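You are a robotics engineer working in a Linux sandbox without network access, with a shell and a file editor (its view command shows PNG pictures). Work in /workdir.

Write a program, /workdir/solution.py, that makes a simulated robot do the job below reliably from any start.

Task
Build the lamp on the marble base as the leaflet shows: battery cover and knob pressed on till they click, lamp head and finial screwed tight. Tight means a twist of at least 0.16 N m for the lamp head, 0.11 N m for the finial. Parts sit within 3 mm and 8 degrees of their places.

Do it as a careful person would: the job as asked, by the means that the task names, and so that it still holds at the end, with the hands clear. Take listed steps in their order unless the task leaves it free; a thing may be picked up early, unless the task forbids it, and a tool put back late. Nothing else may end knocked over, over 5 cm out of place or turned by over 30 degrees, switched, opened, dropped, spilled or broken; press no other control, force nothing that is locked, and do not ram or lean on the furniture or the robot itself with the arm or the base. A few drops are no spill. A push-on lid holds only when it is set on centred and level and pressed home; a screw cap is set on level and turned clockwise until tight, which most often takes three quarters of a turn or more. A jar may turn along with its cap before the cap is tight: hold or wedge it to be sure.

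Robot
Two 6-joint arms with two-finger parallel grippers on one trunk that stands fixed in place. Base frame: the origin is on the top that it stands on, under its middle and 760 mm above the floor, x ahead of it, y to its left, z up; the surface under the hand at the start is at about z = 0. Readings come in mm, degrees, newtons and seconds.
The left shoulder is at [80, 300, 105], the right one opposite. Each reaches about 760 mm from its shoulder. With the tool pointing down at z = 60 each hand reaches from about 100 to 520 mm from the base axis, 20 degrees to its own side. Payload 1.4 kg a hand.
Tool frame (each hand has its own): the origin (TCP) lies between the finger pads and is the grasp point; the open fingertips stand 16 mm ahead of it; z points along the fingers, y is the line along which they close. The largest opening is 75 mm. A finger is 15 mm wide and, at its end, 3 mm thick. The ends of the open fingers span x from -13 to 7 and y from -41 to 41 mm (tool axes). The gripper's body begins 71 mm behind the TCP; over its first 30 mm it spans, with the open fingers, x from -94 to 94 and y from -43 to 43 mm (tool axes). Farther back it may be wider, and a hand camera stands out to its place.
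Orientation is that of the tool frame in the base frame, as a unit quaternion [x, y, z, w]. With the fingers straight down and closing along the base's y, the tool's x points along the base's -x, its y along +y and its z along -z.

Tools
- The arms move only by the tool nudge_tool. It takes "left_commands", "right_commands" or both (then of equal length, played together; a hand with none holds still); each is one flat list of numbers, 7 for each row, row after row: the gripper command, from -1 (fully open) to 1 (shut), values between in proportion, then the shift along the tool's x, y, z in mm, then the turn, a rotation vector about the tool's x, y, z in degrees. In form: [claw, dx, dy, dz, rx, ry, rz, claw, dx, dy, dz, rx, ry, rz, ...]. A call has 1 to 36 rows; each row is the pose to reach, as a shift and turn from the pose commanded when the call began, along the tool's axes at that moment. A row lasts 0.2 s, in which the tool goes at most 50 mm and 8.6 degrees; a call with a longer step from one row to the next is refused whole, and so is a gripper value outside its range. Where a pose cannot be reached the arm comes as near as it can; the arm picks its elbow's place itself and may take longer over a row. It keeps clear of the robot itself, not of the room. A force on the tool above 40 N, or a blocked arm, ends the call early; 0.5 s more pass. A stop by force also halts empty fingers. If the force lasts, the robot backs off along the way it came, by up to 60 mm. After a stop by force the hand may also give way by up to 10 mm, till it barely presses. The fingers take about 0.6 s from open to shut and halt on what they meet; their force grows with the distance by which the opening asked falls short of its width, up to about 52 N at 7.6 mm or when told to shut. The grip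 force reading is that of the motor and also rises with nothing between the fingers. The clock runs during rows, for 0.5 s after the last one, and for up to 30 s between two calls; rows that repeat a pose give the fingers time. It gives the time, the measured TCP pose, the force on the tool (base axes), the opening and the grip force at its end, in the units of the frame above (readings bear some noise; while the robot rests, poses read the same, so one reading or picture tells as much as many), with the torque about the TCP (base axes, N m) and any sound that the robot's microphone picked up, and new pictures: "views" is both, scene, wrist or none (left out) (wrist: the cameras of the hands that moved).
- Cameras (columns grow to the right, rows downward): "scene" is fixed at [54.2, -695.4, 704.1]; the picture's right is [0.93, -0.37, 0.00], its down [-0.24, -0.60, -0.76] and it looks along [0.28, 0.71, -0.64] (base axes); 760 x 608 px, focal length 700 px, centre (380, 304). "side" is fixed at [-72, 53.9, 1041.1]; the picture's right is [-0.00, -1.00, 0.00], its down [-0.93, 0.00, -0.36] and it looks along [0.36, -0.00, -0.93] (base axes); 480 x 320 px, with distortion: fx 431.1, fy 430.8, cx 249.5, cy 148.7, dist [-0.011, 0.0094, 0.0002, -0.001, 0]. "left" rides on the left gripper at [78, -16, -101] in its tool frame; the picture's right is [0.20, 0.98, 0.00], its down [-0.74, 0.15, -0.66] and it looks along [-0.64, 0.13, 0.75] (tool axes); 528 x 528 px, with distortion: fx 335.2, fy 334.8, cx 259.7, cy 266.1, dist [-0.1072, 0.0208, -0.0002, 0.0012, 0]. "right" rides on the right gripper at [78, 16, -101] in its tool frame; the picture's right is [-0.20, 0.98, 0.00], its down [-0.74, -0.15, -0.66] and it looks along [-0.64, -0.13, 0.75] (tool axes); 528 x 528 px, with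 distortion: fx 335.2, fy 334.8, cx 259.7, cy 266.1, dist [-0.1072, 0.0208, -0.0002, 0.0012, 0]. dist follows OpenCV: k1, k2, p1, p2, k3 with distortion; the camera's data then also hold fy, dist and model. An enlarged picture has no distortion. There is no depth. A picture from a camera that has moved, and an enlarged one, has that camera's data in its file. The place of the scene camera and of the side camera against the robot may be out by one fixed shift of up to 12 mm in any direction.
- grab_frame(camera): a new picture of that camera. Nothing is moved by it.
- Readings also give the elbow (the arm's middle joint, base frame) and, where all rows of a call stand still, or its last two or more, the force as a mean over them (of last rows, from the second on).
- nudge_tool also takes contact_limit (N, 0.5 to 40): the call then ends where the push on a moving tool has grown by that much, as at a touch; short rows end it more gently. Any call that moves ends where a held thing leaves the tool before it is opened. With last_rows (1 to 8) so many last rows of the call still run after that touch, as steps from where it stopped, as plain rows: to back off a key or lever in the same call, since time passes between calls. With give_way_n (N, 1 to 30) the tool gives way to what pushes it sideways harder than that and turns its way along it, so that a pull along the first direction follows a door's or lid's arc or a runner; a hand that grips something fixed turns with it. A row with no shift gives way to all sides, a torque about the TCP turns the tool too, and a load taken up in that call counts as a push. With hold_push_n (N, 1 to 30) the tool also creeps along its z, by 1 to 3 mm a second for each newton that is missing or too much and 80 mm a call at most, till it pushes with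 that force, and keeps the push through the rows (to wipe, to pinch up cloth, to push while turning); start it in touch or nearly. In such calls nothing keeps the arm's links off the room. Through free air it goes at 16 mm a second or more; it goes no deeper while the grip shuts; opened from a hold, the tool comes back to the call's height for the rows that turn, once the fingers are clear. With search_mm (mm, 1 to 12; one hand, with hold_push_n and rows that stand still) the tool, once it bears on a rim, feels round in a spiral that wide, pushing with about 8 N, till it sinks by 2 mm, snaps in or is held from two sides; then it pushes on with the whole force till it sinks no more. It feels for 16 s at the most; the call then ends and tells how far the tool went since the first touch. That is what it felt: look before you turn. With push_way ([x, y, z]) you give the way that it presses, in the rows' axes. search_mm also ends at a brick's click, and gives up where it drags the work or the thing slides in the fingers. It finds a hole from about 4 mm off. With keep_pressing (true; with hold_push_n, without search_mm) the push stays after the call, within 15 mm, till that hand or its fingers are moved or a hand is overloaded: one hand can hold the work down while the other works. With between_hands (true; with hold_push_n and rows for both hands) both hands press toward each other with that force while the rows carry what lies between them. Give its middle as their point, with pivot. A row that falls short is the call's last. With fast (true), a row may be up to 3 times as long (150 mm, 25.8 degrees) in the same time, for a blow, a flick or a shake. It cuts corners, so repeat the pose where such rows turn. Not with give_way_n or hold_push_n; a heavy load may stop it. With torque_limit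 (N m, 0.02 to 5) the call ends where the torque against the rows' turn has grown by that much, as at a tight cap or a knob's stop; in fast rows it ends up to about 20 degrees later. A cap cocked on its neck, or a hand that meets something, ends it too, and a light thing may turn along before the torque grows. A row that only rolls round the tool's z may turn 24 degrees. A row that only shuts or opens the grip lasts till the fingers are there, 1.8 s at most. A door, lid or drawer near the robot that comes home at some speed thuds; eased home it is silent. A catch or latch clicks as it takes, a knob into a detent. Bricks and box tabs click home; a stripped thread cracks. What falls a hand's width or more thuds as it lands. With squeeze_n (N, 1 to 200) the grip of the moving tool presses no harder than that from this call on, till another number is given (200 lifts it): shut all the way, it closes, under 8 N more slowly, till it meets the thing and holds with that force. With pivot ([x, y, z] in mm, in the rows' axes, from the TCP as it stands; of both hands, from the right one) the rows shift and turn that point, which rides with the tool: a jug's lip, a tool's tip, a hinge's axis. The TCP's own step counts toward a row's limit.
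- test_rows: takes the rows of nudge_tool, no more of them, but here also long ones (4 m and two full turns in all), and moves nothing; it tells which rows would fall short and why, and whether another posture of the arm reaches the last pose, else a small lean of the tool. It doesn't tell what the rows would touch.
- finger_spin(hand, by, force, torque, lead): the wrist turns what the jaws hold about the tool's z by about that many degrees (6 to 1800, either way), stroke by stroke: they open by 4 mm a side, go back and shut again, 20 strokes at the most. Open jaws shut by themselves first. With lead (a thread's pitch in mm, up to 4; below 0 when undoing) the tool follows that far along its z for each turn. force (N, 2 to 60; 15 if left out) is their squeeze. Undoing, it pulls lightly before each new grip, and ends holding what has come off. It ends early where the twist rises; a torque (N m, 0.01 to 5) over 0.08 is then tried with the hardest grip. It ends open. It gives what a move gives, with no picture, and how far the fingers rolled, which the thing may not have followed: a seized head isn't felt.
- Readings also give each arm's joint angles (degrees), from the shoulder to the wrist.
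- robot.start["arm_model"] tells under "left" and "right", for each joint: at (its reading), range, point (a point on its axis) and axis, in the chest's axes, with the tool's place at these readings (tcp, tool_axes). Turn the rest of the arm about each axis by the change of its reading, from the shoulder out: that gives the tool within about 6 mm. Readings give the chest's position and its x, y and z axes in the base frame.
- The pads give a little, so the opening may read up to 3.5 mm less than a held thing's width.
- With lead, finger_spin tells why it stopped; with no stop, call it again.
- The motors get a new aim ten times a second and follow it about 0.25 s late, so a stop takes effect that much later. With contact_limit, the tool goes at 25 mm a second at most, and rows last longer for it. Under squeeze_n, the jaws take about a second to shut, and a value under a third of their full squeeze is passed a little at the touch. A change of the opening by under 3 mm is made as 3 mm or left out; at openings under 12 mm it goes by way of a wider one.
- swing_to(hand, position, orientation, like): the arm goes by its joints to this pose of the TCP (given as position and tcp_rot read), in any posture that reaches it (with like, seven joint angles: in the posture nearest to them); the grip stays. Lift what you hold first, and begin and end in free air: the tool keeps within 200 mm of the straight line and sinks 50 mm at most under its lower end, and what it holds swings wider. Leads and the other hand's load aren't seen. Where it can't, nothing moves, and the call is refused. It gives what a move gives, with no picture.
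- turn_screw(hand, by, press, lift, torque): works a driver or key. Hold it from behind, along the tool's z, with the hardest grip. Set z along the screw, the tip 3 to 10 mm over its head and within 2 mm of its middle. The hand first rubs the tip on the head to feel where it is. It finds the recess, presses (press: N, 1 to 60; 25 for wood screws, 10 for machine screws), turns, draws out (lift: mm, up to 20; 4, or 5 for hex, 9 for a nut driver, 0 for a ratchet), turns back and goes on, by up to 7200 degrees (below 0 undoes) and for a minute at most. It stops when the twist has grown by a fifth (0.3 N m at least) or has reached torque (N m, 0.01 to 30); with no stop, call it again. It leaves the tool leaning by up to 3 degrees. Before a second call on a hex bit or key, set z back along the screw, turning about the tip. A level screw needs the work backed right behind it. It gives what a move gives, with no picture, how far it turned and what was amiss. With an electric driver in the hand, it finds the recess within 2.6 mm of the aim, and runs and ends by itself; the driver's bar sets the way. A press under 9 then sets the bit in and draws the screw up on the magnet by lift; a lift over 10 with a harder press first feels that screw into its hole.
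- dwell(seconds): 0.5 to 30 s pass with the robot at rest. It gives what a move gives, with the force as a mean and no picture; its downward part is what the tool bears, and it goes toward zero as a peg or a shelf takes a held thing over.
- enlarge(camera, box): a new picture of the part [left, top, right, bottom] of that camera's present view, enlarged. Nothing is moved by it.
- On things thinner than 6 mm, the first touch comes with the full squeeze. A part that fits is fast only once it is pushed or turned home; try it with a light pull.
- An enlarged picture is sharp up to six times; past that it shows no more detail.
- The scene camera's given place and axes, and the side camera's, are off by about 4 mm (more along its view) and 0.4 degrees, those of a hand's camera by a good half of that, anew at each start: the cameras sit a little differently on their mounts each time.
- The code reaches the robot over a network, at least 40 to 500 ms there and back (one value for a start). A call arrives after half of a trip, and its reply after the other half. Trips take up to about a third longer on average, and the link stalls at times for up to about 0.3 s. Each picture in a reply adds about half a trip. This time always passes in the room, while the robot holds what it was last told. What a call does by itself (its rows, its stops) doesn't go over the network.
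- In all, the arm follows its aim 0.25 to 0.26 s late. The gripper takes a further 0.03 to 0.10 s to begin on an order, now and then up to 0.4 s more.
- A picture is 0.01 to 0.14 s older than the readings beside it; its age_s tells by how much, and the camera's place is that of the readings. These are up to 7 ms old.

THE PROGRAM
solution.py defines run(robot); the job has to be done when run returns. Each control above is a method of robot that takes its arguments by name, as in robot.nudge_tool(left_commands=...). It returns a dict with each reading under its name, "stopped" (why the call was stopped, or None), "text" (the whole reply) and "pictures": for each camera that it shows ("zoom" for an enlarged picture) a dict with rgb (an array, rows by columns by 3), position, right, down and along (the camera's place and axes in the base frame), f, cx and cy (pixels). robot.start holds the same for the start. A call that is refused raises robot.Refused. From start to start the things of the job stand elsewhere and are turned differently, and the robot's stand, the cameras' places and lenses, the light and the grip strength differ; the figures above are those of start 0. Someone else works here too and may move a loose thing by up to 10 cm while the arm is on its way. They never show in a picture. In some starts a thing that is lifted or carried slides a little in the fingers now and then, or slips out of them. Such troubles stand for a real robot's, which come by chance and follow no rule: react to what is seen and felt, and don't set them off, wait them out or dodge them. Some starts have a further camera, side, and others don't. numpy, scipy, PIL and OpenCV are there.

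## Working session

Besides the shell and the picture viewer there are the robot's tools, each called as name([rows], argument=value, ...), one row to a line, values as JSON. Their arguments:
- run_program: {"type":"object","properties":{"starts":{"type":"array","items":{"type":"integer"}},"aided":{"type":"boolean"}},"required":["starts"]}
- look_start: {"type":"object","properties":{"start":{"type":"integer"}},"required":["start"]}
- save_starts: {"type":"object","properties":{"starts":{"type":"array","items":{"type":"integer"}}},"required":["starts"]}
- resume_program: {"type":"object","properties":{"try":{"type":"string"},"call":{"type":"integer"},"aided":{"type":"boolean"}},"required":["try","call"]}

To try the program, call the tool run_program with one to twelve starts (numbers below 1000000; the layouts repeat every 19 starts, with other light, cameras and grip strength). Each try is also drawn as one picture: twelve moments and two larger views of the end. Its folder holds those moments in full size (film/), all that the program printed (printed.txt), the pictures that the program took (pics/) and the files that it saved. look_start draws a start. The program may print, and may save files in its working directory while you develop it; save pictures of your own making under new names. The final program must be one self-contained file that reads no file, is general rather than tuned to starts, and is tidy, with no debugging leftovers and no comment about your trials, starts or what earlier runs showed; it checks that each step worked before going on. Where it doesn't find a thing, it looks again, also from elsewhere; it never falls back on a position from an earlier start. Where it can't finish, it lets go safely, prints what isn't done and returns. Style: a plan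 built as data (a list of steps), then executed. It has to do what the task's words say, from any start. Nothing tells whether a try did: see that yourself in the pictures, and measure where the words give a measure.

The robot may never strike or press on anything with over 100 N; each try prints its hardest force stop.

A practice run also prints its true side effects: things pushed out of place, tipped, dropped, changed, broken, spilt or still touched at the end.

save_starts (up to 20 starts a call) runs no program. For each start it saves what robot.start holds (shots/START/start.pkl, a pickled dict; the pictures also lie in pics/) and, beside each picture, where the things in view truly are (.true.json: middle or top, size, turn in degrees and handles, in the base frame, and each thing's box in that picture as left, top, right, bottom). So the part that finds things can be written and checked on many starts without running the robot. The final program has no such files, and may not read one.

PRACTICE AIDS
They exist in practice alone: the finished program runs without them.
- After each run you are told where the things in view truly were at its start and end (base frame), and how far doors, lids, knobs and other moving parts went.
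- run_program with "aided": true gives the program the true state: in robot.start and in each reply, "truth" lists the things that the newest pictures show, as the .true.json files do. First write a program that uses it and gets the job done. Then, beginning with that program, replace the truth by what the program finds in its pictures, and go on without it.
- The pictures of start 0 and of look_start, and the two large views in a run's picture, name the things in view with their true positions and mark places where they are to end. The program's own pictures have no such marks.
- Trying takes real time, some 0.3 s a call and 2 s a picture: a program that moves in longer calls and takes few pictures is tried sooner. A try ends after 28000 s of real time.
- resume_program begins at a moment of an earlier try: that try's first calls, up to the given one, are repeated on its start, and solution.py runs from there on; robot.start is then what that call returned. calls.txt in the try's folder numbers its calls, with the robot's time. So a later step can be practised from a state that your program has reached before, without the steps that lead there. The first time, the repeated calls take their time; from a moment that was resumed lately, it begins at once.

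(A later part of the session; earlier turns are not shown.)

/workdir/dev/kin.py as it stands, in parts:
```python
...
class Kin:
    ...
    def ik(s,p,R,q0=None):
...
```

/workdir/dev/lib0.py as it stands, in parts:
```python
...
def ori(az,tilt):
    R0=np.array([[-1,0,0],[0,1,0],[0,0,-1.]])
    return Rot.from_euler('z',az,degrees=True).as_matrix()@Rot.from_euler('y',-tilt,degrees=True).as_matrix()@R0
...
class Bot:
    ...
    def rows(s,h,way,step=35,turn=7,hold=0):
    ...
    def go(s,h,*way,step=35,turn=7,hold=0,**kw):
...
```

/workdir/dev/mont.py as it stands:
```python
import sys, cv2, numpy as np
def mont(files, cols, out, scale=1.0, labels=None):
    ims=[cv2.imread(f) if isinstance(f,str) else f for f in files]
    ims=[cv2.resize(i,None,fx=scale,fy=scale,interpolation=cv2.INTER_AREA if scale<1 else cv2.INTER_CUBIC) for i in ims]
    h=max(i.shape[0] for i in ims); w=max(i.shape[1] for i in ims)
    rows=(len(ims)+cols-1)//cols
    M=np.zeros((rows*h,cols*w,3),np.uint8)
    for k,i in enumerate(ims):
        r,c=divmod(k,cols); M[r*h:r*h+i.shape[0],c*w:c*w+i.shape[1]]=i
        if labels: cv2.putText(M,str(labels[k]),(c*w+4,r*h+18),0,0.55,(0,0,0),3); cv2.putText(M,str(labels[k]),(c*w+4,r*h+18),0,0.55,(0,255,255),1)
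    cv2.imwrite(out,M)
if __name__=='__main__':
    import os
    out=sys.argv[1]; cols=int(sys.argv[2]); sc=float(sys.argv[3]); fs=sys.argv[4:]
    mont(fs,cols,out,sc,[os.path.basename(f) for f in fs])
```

View /workdir/dev/m.png

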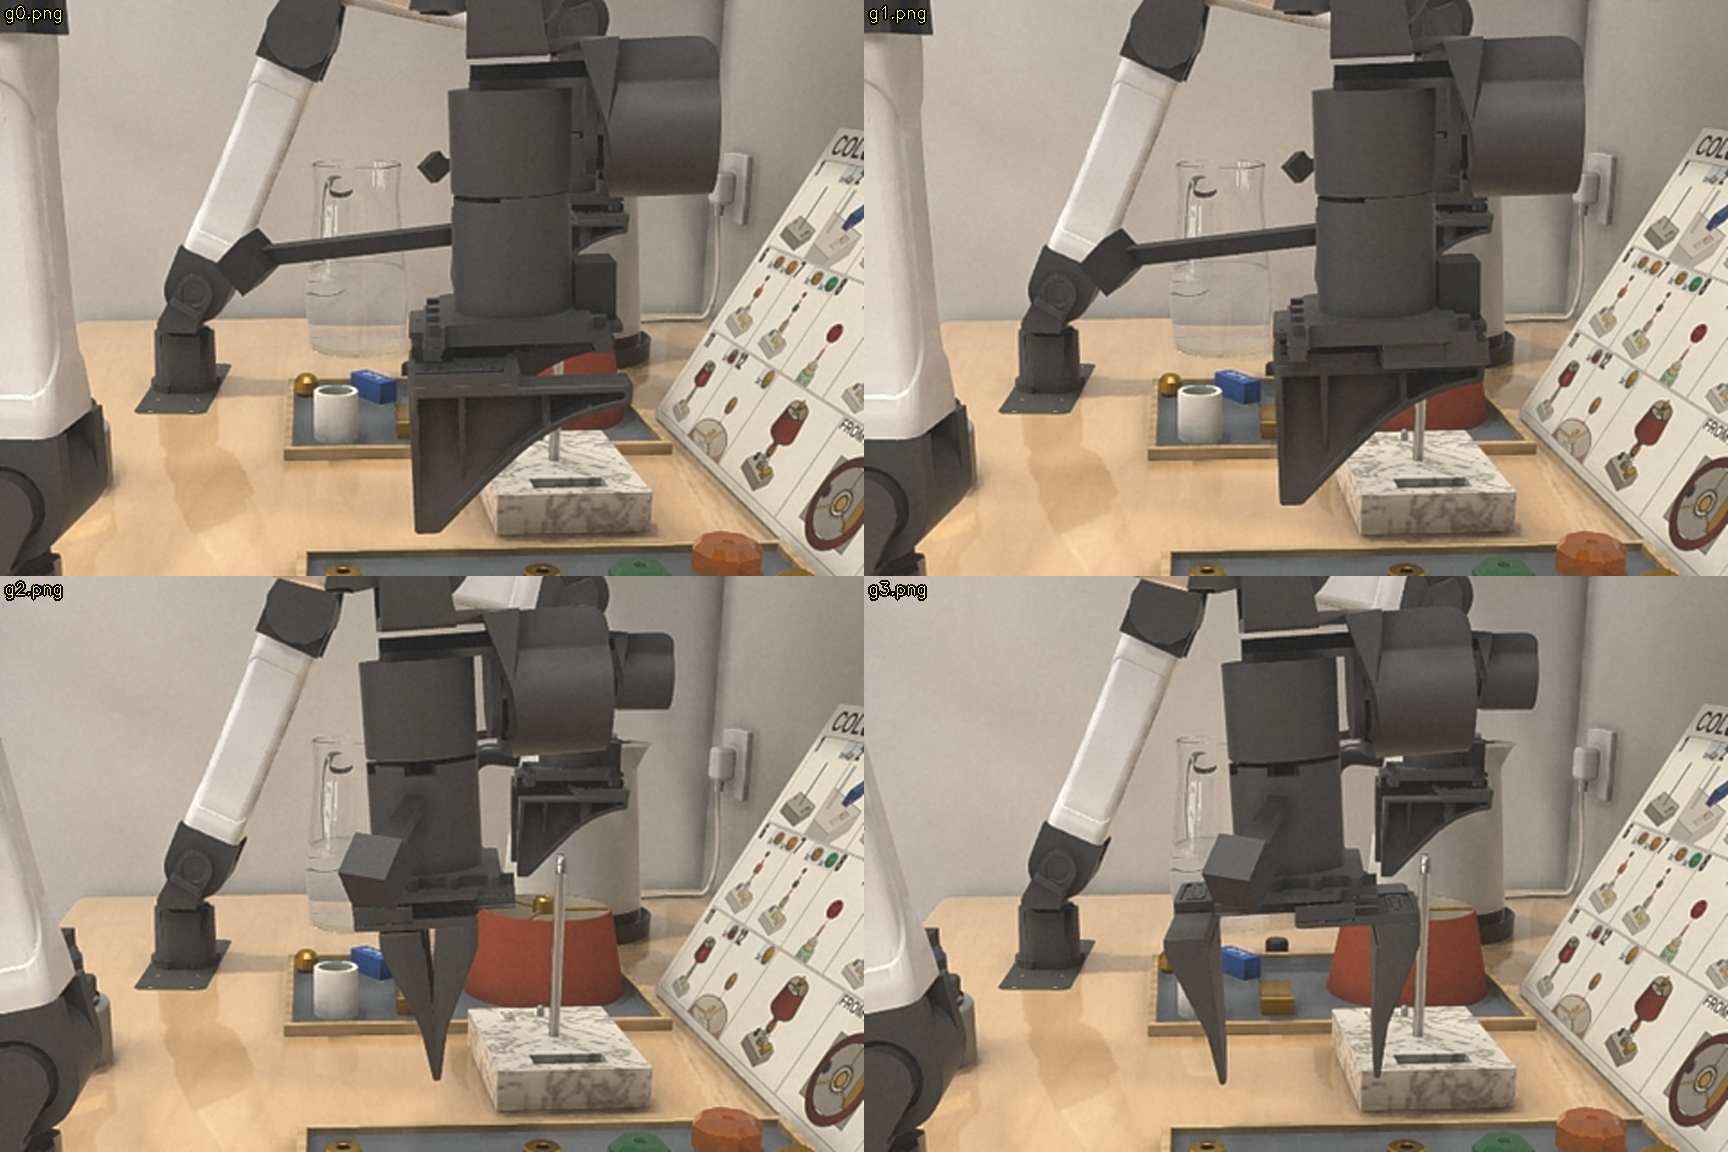

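View /workdir/dev/m2.png

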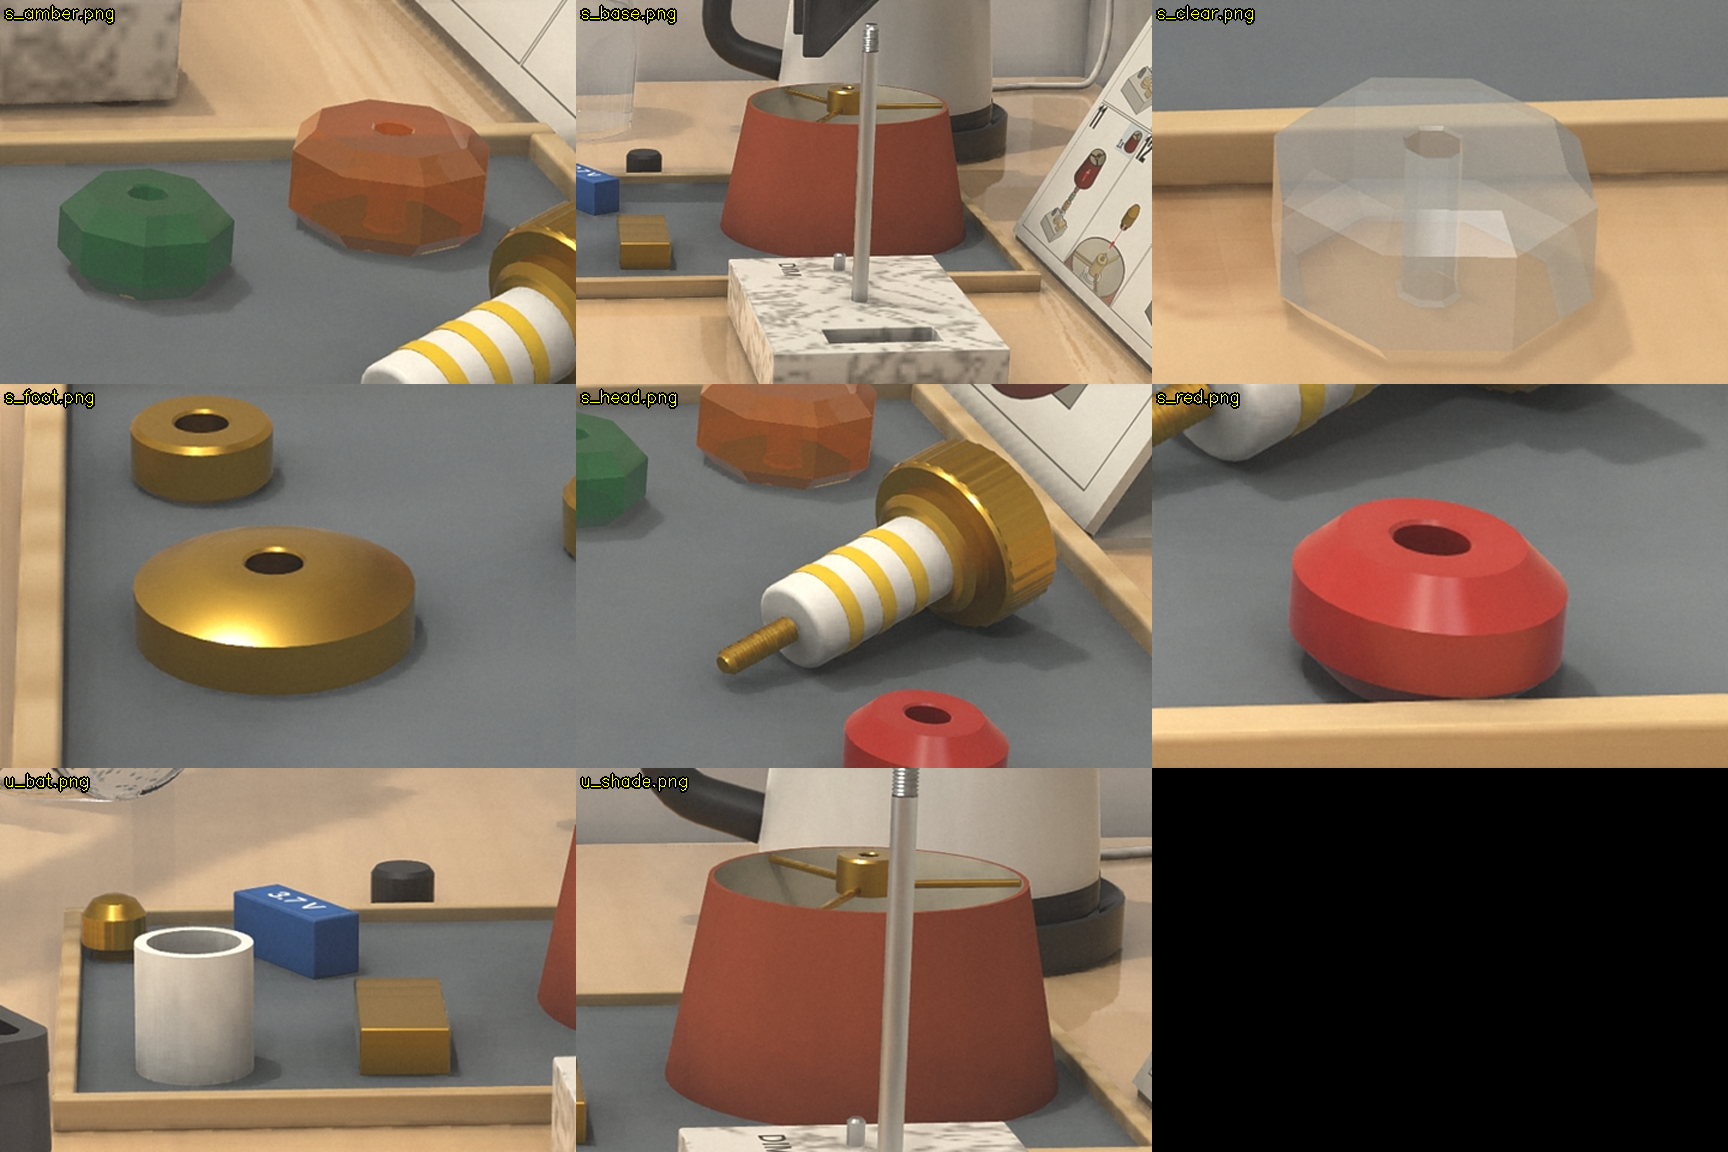

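View /workdir/dev/m3.png

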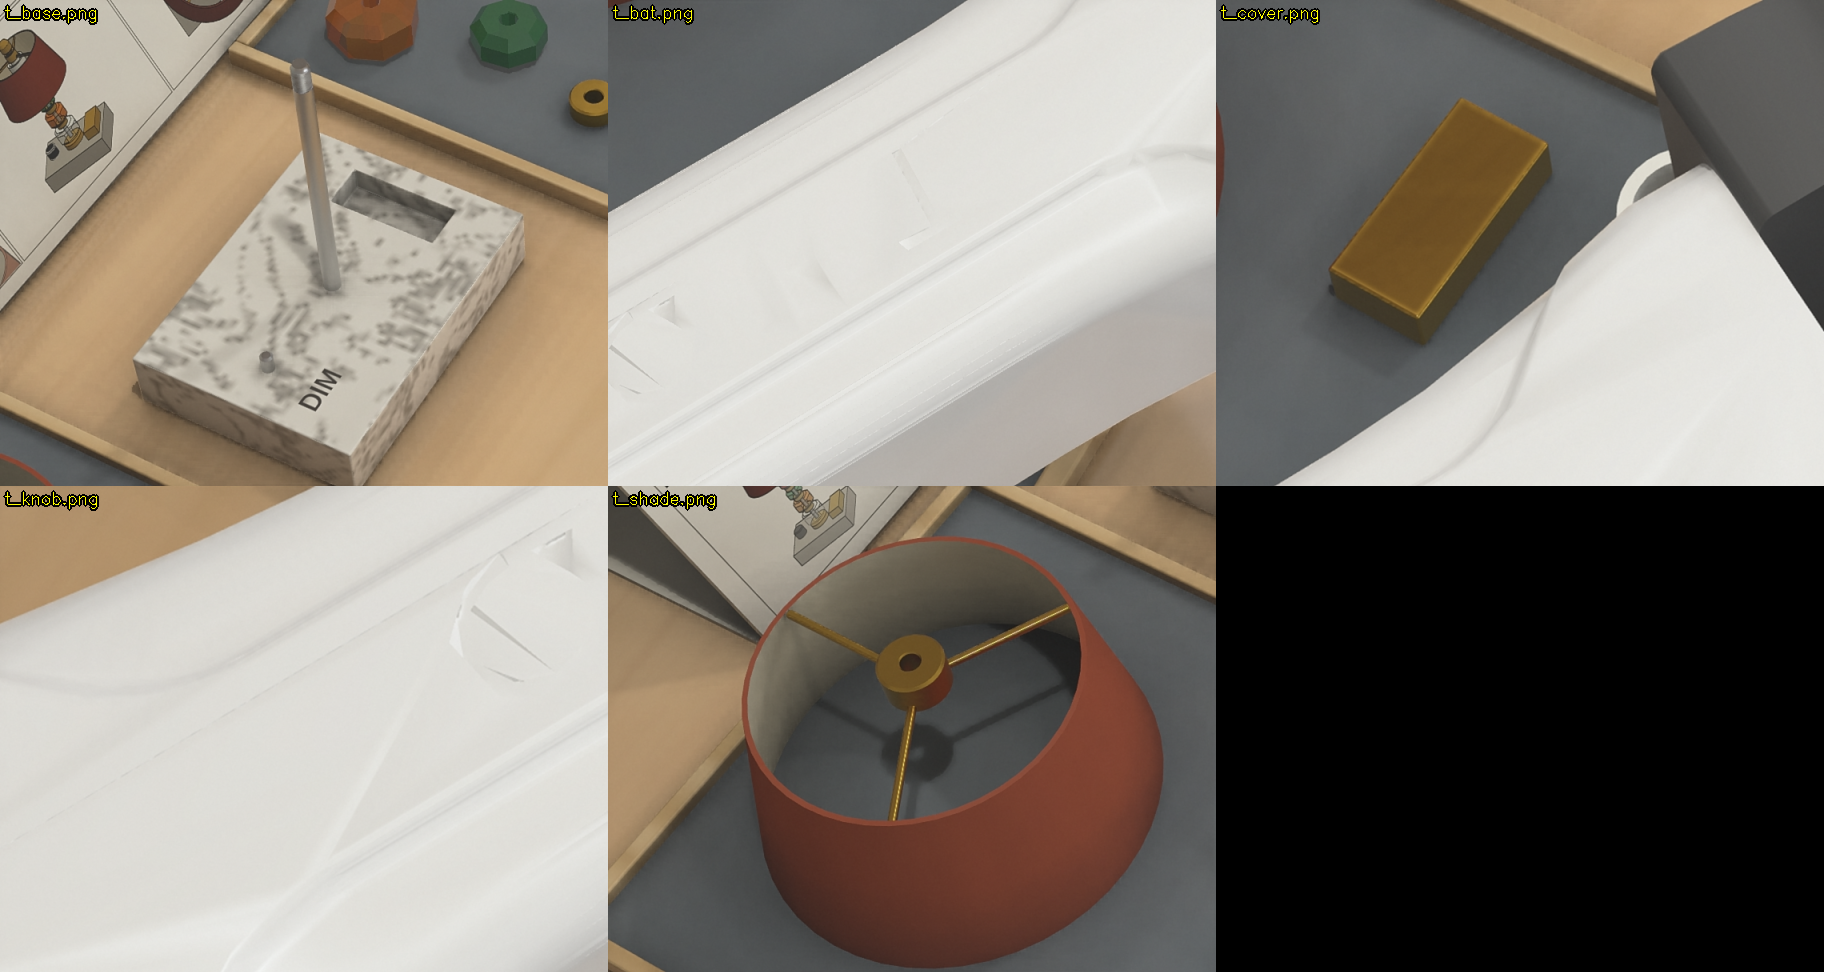

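```bash
cd /workdir
cat dev/lib0.py > solution.py; sed -n '/^J=/,/^def ori/p' dev/kin.py | head -n -1 >> solution.py; cat >> solution.py <<'E'
def run(robot):
    b=Bot(robot); D=[]
    rng=np.random.default_rng(1)
    K={h:Kin(robot.start['arm_model'][h]) for h in('left','right')}
    b.go('left',([390,293,150],ori(0,10)),([300,290,200],ori(0,20)))
    for h,sg in(('right',-1),('left',1)):
        n=0
        while n<22:
            P=np.array([rng.uniform(220,430),sg*rng.uniform(-20,330),rng.uniform(110,260)])
            if P[0]>290 and (sg*P[1]<150) and P[2]<215: continue
            if sg>0 and P[2]<150: continue
            rad=np.degrees(np.arctan2(P[1]-sg*300,P[0]-60))
            az=rad+rng.uniform(-70,70); t=rng.uniform(-20,35)
            R=ori(az,t); q,e,m=K[h].ik(P,R)
            if e>.5 or m<3: continue
            cam=P+R@[78,0,-101]; ax=R@[-.25,0,.97]; hit=cam+ax*cam[2]/-ax[2]
            if not(150<hit[0]<560 and -130<sg*hit[1]<400): continue
            if sg>0 and (cam[1]>370 or (P+R@[-120,0,-150])[1]>380): continue
            p0,R0=b.cmd[h]; way=[(P,R)]
            if len(b.rows(h,way))>30: continue
            mid=(p0+P)/2
            if mid[0]>290 and sg*mid[1]<150 and mid[2]<215: continue
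            if robot.test_rows(**{h+'_commands':[float(x) for r in b.rows(h,way) for x in r]})['text'].count('short'): continue
            r=b.go(h,*way,hold=2,views='wrist'); n+=1
            D.append((h,r))
        if h=='right': b.go(h,([300,-200,220],ori(20,25))); b.go(h,([250,-330,180],ori(0,10)))
    pickle.dump((robot.start,D),open('data.pkl','wb'))
E
```

```text
(no output)
```

run_program(starts=[0,5], aided=true)

```text
start 0: the program ran to its end; ended at 147 s after 91 calls; force stops 0; side effects: none; picture: runs/006_start0/film.png
truly, at the start (base frame, mm): column foot middle [285.0, -199.0, 11.0], turned -108.0 degrees; clear block middle [306.0, -280.0, 18.0], turned -95.0 degrees; spacer ring middle [321.0, -136.0, 10.0], turned -129.0 degrees; amber block middle [505.0, -103.0, 17.0], turned -84.0 degrees; spacer ring middle [378.0, -343.0, 5.0], turned 149.0 degrees; green block middle [433.0, -123.0, 15.0], turned 26.0 degrees; spacer ring middle [510.0, -325.0, 5.0], turned 60.0 degrees; red bead middle [477.0, -250.0, 14.0], turned 95.0 degrees; battery pack middle [291.0, 356.0, 16.0], turned -123.0 degrees; diffuser tube middle [230.0, 194.0, 26.0], turned -84.0 degrees; lampshade middle [417.0, 283.0, 49.0], turned -84.0 degrees; battery cover middle [283.0, 280.0, 13.0], turned 151.0 degrees; dimmer knob middle [202.0, 418.0, 9.0], turned -60.0 degrees; lamp head middle [424.0, -219.0, 19.0], turned -23.0 degrees; finial middle [209.0, 262.0, 17.0], turned -108.0 degrees; lamp parts tray middle [342.0, 276.0, 6.0], turned -84.0 degrees
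truly, at the end (base frame, mm): column foot middle [285.0, -199.0, 11.0], turned -108.0 degrees; clear block middle [306.0, -280.0, 18.0], turned -95.0 degrees; spacer ring middle [321.0, -136.0, 10.0], turned -129.0 degrees; amber block middle [505.0, -103.0, 17.0], turned -84.0 degrees; spacer ring middle [378.0, -343.0, 5.0], turned 149.0 degrees; green block middle [433.0, -123.0, 15.0], turned 26.0 degrees; spacer ring middle [510.0, -325.0, 5.0], turned 60.0 degrees; red bead middle [477.0, -250.0, 14.0], turned 95.0 degrees; battery pack middle [291.0, 356.0, 16.0], turned -123.0 degrees; diffuser tube middle [230.0, 194.0, 26.0], turned -84.0 degrees; lampshade middle [417.0, 283.0, 49.0], turned -84.0 degrees; battery cover middle [283.0, 280.0, 13.0], turned 151.0 degrees; dimmer knob middle [202.0, 418.0, 9.0], turned -60.0 degrees; lamp head middle [424.0, -219.0, 19.0], turned -23.0 degrees; finial middle [209.0, 262.0, 17.0], turned -108.0 degrees; lamp parts tray middle [342.0, 276.0, 6.0], turned -84.0 degrees

start 5: the program ran to its end; ended at 148 s after 91 calls; force stops 0; side effects: none; picture: runs/006_start5/film.png
truly, at the start (base frame, mm): column foot middle [256.0, -265.0, 11.0], turned 39.0 degrees; clear block middle [341.0, -421.0, 13.0], turned 157.0 degrees; spacer ring middle [314.0, -233.0, 10.0], turned -147.0 degrees; amber block middle [486.0, -188.0, 17.0], turned -86.0 degrees; spacer ring middle [367.0, -203.0, 10.0], turned -56.0 degrees; green block middle [425.0, -217.0, 15.0], turned -102.0 degrees; spacer ring middle [242.0, -206.0, 10.0], turned 24.0 degrees; red bead middle [471.0, -359.0, 15.0], turned 171.0 degrees; battery pack middle [253.0, 245.0, 16.0], turned -145.0 degrees; diffuser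 tube middle [223.0, 112.0, 26.0], turned -86.0 degrees; lampshade middle [412.0, 195.0, 49.0], turned -86.0 degrees; battery cover middle [289.0, 135.0, 13.0], turned 2.0 degrees; dimmer knob middle [292.0, 340.0, 9.0], turned -18.0 degrees; lamp head middle [476.0, -293.0, 19.0], turned -150.0 degrees; finial middle [187.0, 250.0, 17.0], turned -86.0 degrees; lamp parts tray middle [381.0, -268.0, 6.0], turned -86.0 degrees
truly, at the end (base frame, mm): column foot middle [256.0, -265.0, 11.0], turned 39.0 degrees; clear block middle [341.0, -421.0, 13.0], turned 157.0 degrees; spacer ring middle [314.0, -233.0, 10.0], turned -147.0 degrees; amber block middle [486.0, -188.0, 17.0], turned -86.0 degrees; spacer ring middle [367.0, -203.0, 10.0], turned -56.0 degrees; green block middle [425.0, -217.0, 15.0], turned -102.0 degrees; spacer ring middle [242.0, -206.0, 10.0], turned 24.0 degrees; red bead middle [471.0, -359.0, 15.0], turned 171.0 degrees; battery pack middle [253.0, 245.0, 16.0], turned -145.0 degrees; diffuser tube middle [223.0, 112.0, 26.0], turned -86.0 degrees; lampshade middle [412.0, 195.0, 49.0], turned -86.0 degrees; battery cover middle [289.0, 135.0, 13.0], turned 2.0 degrees; dimmer knob middle [292.0, 340.0, 9.0], turned -18.0 degrees; lamp head middle [476.0, -293.0, 19.0], turned -150.0 degrees; finial middle [187.0, 250.0, 17.0], turned -86.0 degrees; lamp parts tray middle [338.0, 190.0, 6.0], turned -86.0 degrees
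```

```bash
cd /workdir; ls runs runs/006_start0 | tr '\n' ' '; cd runs/006_start0/pics; python3 /workdir/dev/mont.py /workdir/dev/m.png 8 0.46 $(ls *_right.png *_left.png | tail -n +3 | head -44)
```

```text
runs: 002_start5 003_start5 004_start5 005_start5 006_start0 006_start5  runs/006_start0: calls.txt data.pkl film film.png log.txt pics printed.txt solution.py 
```

View /workdir/dev/m.png

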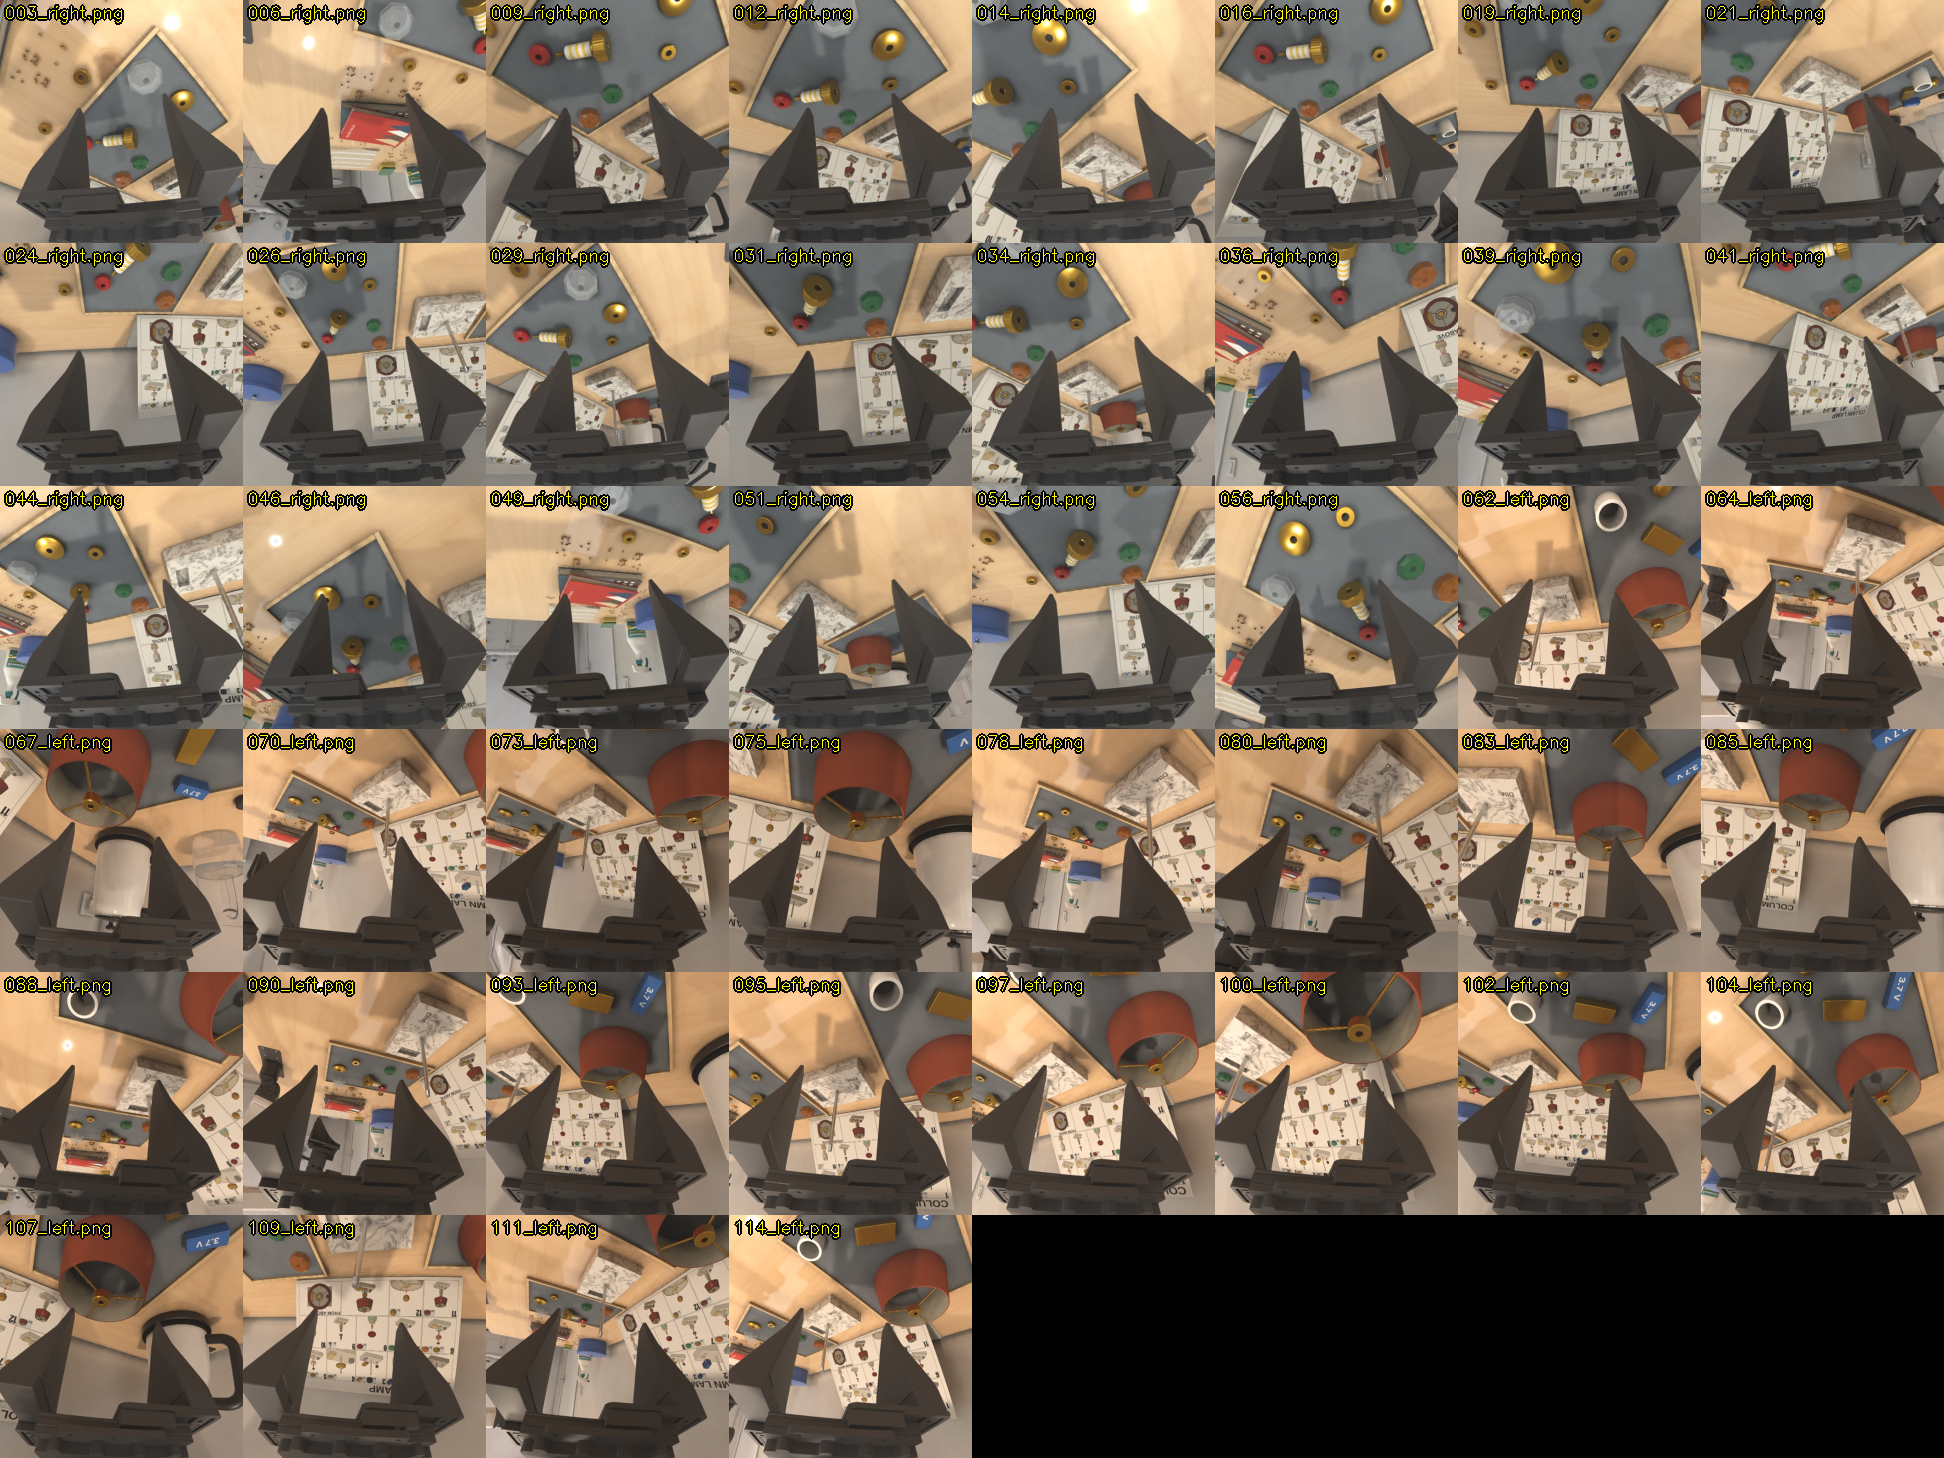

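```bash
cd /workdir; cat > dev/sfm.py <<'E'
import sys; sys.path.insert(0,'dev')
from kin import *
import cv2, itertools
from scipy.optimize import least_squares
from scipy.sparse import lil_matrix
np.set_printoptions(precision=2,suppress=True,linewidth=200)
run=sys.argv[1]
start,D=pickle.load(open(run+'/data.pkl','rb'))
def KK(p): return np.array([[p['f'],0,p['cx']],[0,p.get('fy',p['f']),p['cy']],[0,0,1]])
V=[]
for h,r in D:
    p=r['pictures'][h]; R=np.array([p['right'],p['down'],p['along']]).T
    V.append(dict(h=h,p=p,R=Rot.from_matrix(R).as_matrix(),t=p['position'],r=r))
mask={}
for h in('left','right'):
    st=np.array([cv2.cvtColor(v['p']['rgb'],cv2.COLOR_RGB2GRAY) for v in V if v['h']==h])
    m=(np.percentile(st,75,axis=0)<125); m[:190]=0
    mask[h]=(~(cv2.dilate(m.astype(np.uint8),np.ones((13,13)))>0)).astype(np.uint8)
sift=cv2.SIFT_create(contrastThreshold=0.02)
for v in V:
    kp,de=sift.detectAndCompute(cv2.cvtColor(v['p']['rgb'],cv2.COLOR_RGB2GRAY),mask[v['h']])
    uv=np.array([k.pt for k in kp])-0.25+0.5
    v['n']=cv2.undistortPointsIter(uv[:,None],KK(v['p']),v['p']['dist'],None,None,(3,30,1e-9))[:,0]; v['de']=de
print('kp',np.mean([len(v['n']) for v in V]))
par={}
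def find(a):
    while par.setdefault(a,a)!=a: a=par[a]
    return a
bf=cv2.BFMatcher()
for i,j in itertools.combinations(range(len(V)),2):
    a,b=V[i],V[j]
    m=[x for x,y in bf.knnMatch(a['de'],b['de'],k=2) if x.distance<0.7*y.distance]
    if len(m)<15: continue
    A=a['n'][[x.queryIdx for x in m]];B=b['n'][[x.trainIdx for x in m]]
    E,inl=cv2.findEssentialMat(A,B,np.eye(3),cv2.RANSAC,0.999,0.002)
    if inl is None or inl.sum()<12: continue
    for x,k in zip(m,inl[:,0]):
        if k: par[find((i,x.queryIdx))]=find((j,x.trainIdx))
tr={}
for a in list(par): tr.setdefault(find(a),[]).append(a)
tr=[t for t in tr.values() if len(t)>=4 and len({i for i,_ in t})==len(t)]
def tri(t):
    A=np.zeros((3,3));b=np.zeros(3)
    for i,k in t:
        d=V[i]['R']@np.r_[V[i]['n'][k],1]; d/=np.linalg.norm(d); M=np.eye(3)-np.outer(d,d); A+=M;b+=M@V[i]['t']
    return np.linalg.solve(A,b),np.linalg.eigvalsh(A)[0]/len(t)
X=[];obs=[]
for t in tr:
    x,c=tri(t)
    if c<0.02: continue
    e=[]
    for i,k in t:
        d=V[i]['R'].T@(x-V[i]['t']); e.append(np.linalg.norm(d[:2]/d[2]-V[i]['n'][k]) if d[2]>0 else 9)
    if max(e)>0.12: continue
    for i,k in t: obs.append((i,len(X),*V[i]['n'][k]))
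    X.append(x)
X=np.array(X);obs=np.array(obs);print('tracks',len(X),len(obs))
PROF={'column foot':[(22,-6),(22,1),(9,6)],'spacer ring':[(11,-5),(12,-4),(12,4),(11,5)],'red bead':[(10,-9),(16,-4),(16,4),(10,9)],'diffuser tube':[(19,-21),(19,21)],'dimmer knob':[(12,-8.5),(12,6),(10,8.5)],'green block':[(12,-10),(18.5,-5),(18.5,5),(12,10)],'amber block':[(15,-12),(22.5,-6),(22.5,6),(15,12)],'lampshade':[(75,-43.5),(58,36.5)]}
an=np.linspace(0,2*np.pi,48,endpoint=False)
box=[]
for i,v in enumerate(V):
    for t in v['r']['truth']:
        if t['name'] in PROF and 'box' in t:
            bx=np.array(t['box'],float)
            if bx.min()<3 or bx.max()>524: continue
            if not mask[v['h']][int(bx[1]):int(bx[3]),int(bx[0]):int(bx[2])].all(): continue
            P=np.array([[r*np.cos(a),r*np.sin(a),z] for r,z in PROF[t['name']] for a in an])+t['centre']
            box.append((i,P,bx))
print('boxes',len(box))
n=len(V);ci=obs[:,0].astype(int);pi=obs[:,1].astype(int)
R0=np.array([v['R'] for v in V]);t0=np.array([v['t'] for v in V])
p=V[0]['p'];k1,k2,p1,p2,_=p['dist']
def res(x):
    c=x[:6*n].reshape(n,6);P=x[6*n:].reshape(-1,3)
    R=Rot.from_rotvec(c[:,3:]/300).as_matrix()@R0;t=t0+c[:,:3]
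    d=np.einsum('nji,nj->ni',R[ci],P[pi]-t[ci])
    e=(d[:,:2]/d[:,2:]-obs[:,2:])*335
    eb=[]
    for i,Q,bx in box:
        d=(Q-t[i])@R[i];u=d[:,:2]/d[:,2:];r2=(u**2).sum(1,keepdims=True)
        xx,yy=u.T;u=u*(1+k1*r2+k2*r2**2)+np.c_[2*p1*xx*yy+p2*(r2[:,0]+2*xx*xx),p1*(r2[:,0]+2*yy*yy)+2*p2*xx*yy]
        u=u*[p['f'],p['fy']]+[p['cx'],p['cy']]
        eb+=list((u.min(0)+u.max(0))/2-(bx[:2]+bx[2:])/2)
    return np.r_[e.ravel()*2,eb,c.ravel()/30]
S=lil_matrix((2*len(obs)+2*len(box)+6*n,6*n+3*len(X)))
for k in range(len(obs)):
    S[2*k:2*k+2,6*ci[k]:6*ci[k]+6]=1;S[2*k:2*k+2,6*n+3*pi[k]:6*n+3*pi[k]+3]=1
for k,(i,_,_) in enumerate(box): S[2*len(obs)+2*k:2*len(obs)+2*k+2,6*i:6*i+6]=1
for k in range(6*n): S[2*len(obs)+2*len(box)+k,k]=1
x=np.r_[np.zeros(6*n),X.ravel()]
import scipy.sparse as sp, scipy.sparse.linalg as sla
from scipy.optimize._numdiff import approx_derivative, group_columns
G=group_columns(S)
for it,sc in enumerate([30,30,10,10,5,3,2,1.5,1.5,1.5,1.5,1.5]):
    f=res(x);Jm=approx_derivative(res,x,sparsity=(S,G),abs_step=1e-4,method='2-point',f0=f)
    w=1/(1+(f/sc)**2);w[-6*n:]=1;H=(Jm.T@sp.diags(w)@Jm).tocsc()
    x=x-sla.spsolve(H+1e-6*sp.eye(H.shape[0]),Jm.T@(w*f))
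f=res(x);print('med px',np.median(np.abs(f[:2*len(obs)]))/2,'box',np.median(np.abs(f[2*len(obs):-6*n])),f[2*len(obs):-6*n].reshape(-1,2).mean(0))
c=x[:6*n].reshape(n,6);out=[]
for i,v in enumerate(V):
    no=(ci==i).sum();nb=sum(b[0]==i for b in box)
    Rt=Rot.from_rotvec(c[i,3:]/300).as_matrix()@R0[i]
    out.append(dict(h=v['h'],R=Rt,t=t0[i]+c[i,:3],R0=R0[i],t0=t0[i],q=v['r'][v['h']+'_joint angles'],no=no,nb=nb,r={k:w for k,w in v['r'].items() if k!='pictures'}))
    if i%3==0: print(v['h'],no,nb,c[i,:3],np.degrees(c[i,3:]/300))
pickle.dump((start['arm_model'],out,x[6*n:].reshape(-1,3)),open(run+'/sfm.pkl','wb'))
E
time python3 dev/sfm.py runs/006_start0; python3 dev/sfm.py runs/006_start5
```

```text
kp 739.0
tracks 578 4212
boxes 0
med px 0.11615360516565176 box nan [nan nan]
right 10 0 [-2.58  0.38 -1.61] [ 1.01  1.43 -0.28]
right 60 0 [-1.23  3.51 -2.37] [0.23 1.45 0.25]
right 124 0 [-0.96 -0.16 -1.38] [-0.17  1.55  0.22]
right 133 0 [ 0.42 -0.6  -2.39] [-1.13  1.27  0.17]
right 76 0 [ 0.5  -0.04 -1.09] [-0.68  1.32 -0.13]
right 101 0 [-2.39  1.41 -1.65] [0.48 1.49 0.3 ]
right 5 0 [-4.11  6.4  -3.34] [-0.53  2.04  0.09]
right 1 0 [-1.78  0.68 -0.09] [ 0.11  0.25 -0.22]
left 8 0 [-0.85 -1.2   2.49] [ 0.04 -1.74 -0.16]
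left 69 0 [ 0.25 -0.26  1.99] [-0.1  -1.5  -0.15]
left 182 0 [0.32 1.21 1.03] [-0.22 -1.37 -0.09]
left 154 0 [0.89 0.65 0.7 ] [-0.16 -0.98  0.39]
left 146 0 [ 1.51 -0.32  1.51] [ 0.02 -1.5   0.27]
left 106 0 [1.15 0.55 0.23] [-0.07 -1.74  0.47]
left 158 0 [ 2.73 -0.54  3.1 ] [ 0.03 -1.    0.22]
kp 885.2272727272727
tracks 706 5088
boxes 0
med px 0.13115770715849032 box nan [nan nan]
right 36 0 [ 0.39 -1.73 -2.  ] [-0.39 -1.27 -1.06]
right 82 0 [ 1.45 -1.14  3.79] [-0.37 -0.72 -0.55]
right 237 0 [4.9  0.38 5.45] [ 0.33 -0.66 -0.71]
right 252 0 [4.69 5.23 7.15] [ 1.36 -0.22 -0.66]
right 119 0 [-0.64  3.1   2.09] [ 0.53 -0.61 -0.99]
right 197 0 [ 4.81 -0.49  2.17] [-0.56 -0.73 -0.71]
right 3 0 [-5.66  3.68 -9.2 ] [-2.31 -4.26  0.04]
right 47 0 [ 4.52 -3.23 -6.98] [-0.9  -1.26 -0.48]
left 0 0 [0. 0. 0.] [0. 0. 0.]
left 27 0 [-5.49 -4.93 -4.74] [ 0.4   1.13 -0.35]
left 71 0 [-4.92 -3.64 -0.57] [ 0.09  1.09 -0.41]
left 165 0 [1.42 0.53 0.37] [0.17 0.05 0.23]
left 118 0 [-2.38 -0.58 -1.28] [ 0.47  0.81 -0.17]
left 55 0 [-1.03 -0.95 -0.58] [ 0.12  0.75 -0.35]
left 124 0 [-0.03  2.96 -2.86] [0.66 0.9  0.01]
numpy/_core/fromnumeric.py:3860: RuntimeWarning: Mean of empty slice.
  return _methods._mean(a, axis=axis, dtype=dtype,
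numpy/_core/_methods.py:144: RuntimeWarning: invalid value encountered in scalar divide
  ret = ret.dtype.type(ret / rcount)
/workdir/dev/sfm.py:98: RuntimeWarning: Mean of empty slice.
  f=res(x);print('med px',np.median(np.abs(f[:2*len(obs)]))/2,'box',np.median(np.abs(f[2*len(obs):-6*n])),f[2*len(obs):-6*n].reshape(-1,2).mean(0))
numpy/_core/_methods.py:136: RuntimeWarning: invalid value encountered in divide
  ret = um.true_divide(

real	0m28.464s
user	0m33.022s
sys	0m0.665s
numpy/_core/fromnumeric.py:3860: RuntimeWarning: Mean of empty slice.
  return _methods._mean(a, axis=axis, dtype=dtype,
numpy/_core/_methods.py:144: RuntimeWarning: invalid value encountered in scalar divide
  ret = ret.dtype.type(ret / rcount)
/workdir/dev/sfm.py:98: RuntimeWarning: Mean of empty slice.
  f=res(x);print('med px',np.median(np.abs(f[:2*len(obs)]))/2,'box',np.median(np.abs(f[2*len(obs):-6*n])),f[2*len(obs):-6*n].reshape(-1,2).mean(0))
numpy/_core/_methods.py:136: RuntimeWarning: invalid value encountered in divide
  ret = um.true_divide(
```

```bash
cd /workdir; python3 - <<'E'
import pickle,collections
for s in (0,5):
    start,D=pickle.load(open(f'runs/006_start{s}/data.pkl','rb'))
    T={}
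    for h,r in D:
        for t in r['truth']: T[t['name']]=t
    print(s,[(t['name'],t['centre'],t['size'],t['yaw']) for n,t in T.items() if not any(k in n for k in('block','ring','bead','foot','battery','knob','finial','head','diffuser','shade'))])
print(D[3][1]['truth'][:3], D[3][1].keys())
E
```

```text
0 [('lamp parts tray', [342.0, 276.0, 6.0], [240.0, 330.0, 11.0], -84.0), ('marble lamp base', [409.0, 50.0, 85.0], [150.0, 110.0, 170.0], -84.0)]
5 [('lamp parts tray', [338.0, 190.0, 6.0], [240.0, 330.0, 11.0], -86.0), ('marble lamp base', [394.0, -32.0, 85.0], [150.0, 110.0, 170.0], -85.0), ('water jug', [219.0, 510.0, 105.0], [175.0, 119.0, 210.0], 115.0)]
[{'name': 'column foot', 'centre': [256.0, -265.0, 11.0], 'size': [44.0, 44.0, 12.0], 'yaw': 39.0, 'tilt': 0, 'foot_top_z': [5.0, 17.0]}, {'name': 'clear block', 'centre': [341.0, -421.0, 13.0], 'size': [52.0, 52.0, 26.0], 'yaw': 157.0, 'tilt': 0, 'foot_top_z': [0.0, 26.0]}, {'name': 'spacer ring', 'centre': [314.0, -233.0, 10.0], 'size': [24.0, 24.0, 10.0], 'yaw': -147.0, 'tilt': 0, 'foot_top_z': [5.0, 15.0]}] dict_keys(['stopped', 'text', 'time_s', 'left_position', 'left_tcp_rot', 'left_wrist_force', 'left_mean force', 'left_torque', 'left_opening', 'left_grip_force', 'left_joint angles', 'left_elbow', 'right_position', 'right_tcp_rot', 'right_wrist_force', 'right_mean force', 'right_torque', 'right_opening', 'right_grip_force', 'right_joint angles', 'right_elbow', "right joints allow a turn about the tool's z of", 'chest position', 'chest axes', 'truth', 'pictures'])
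```

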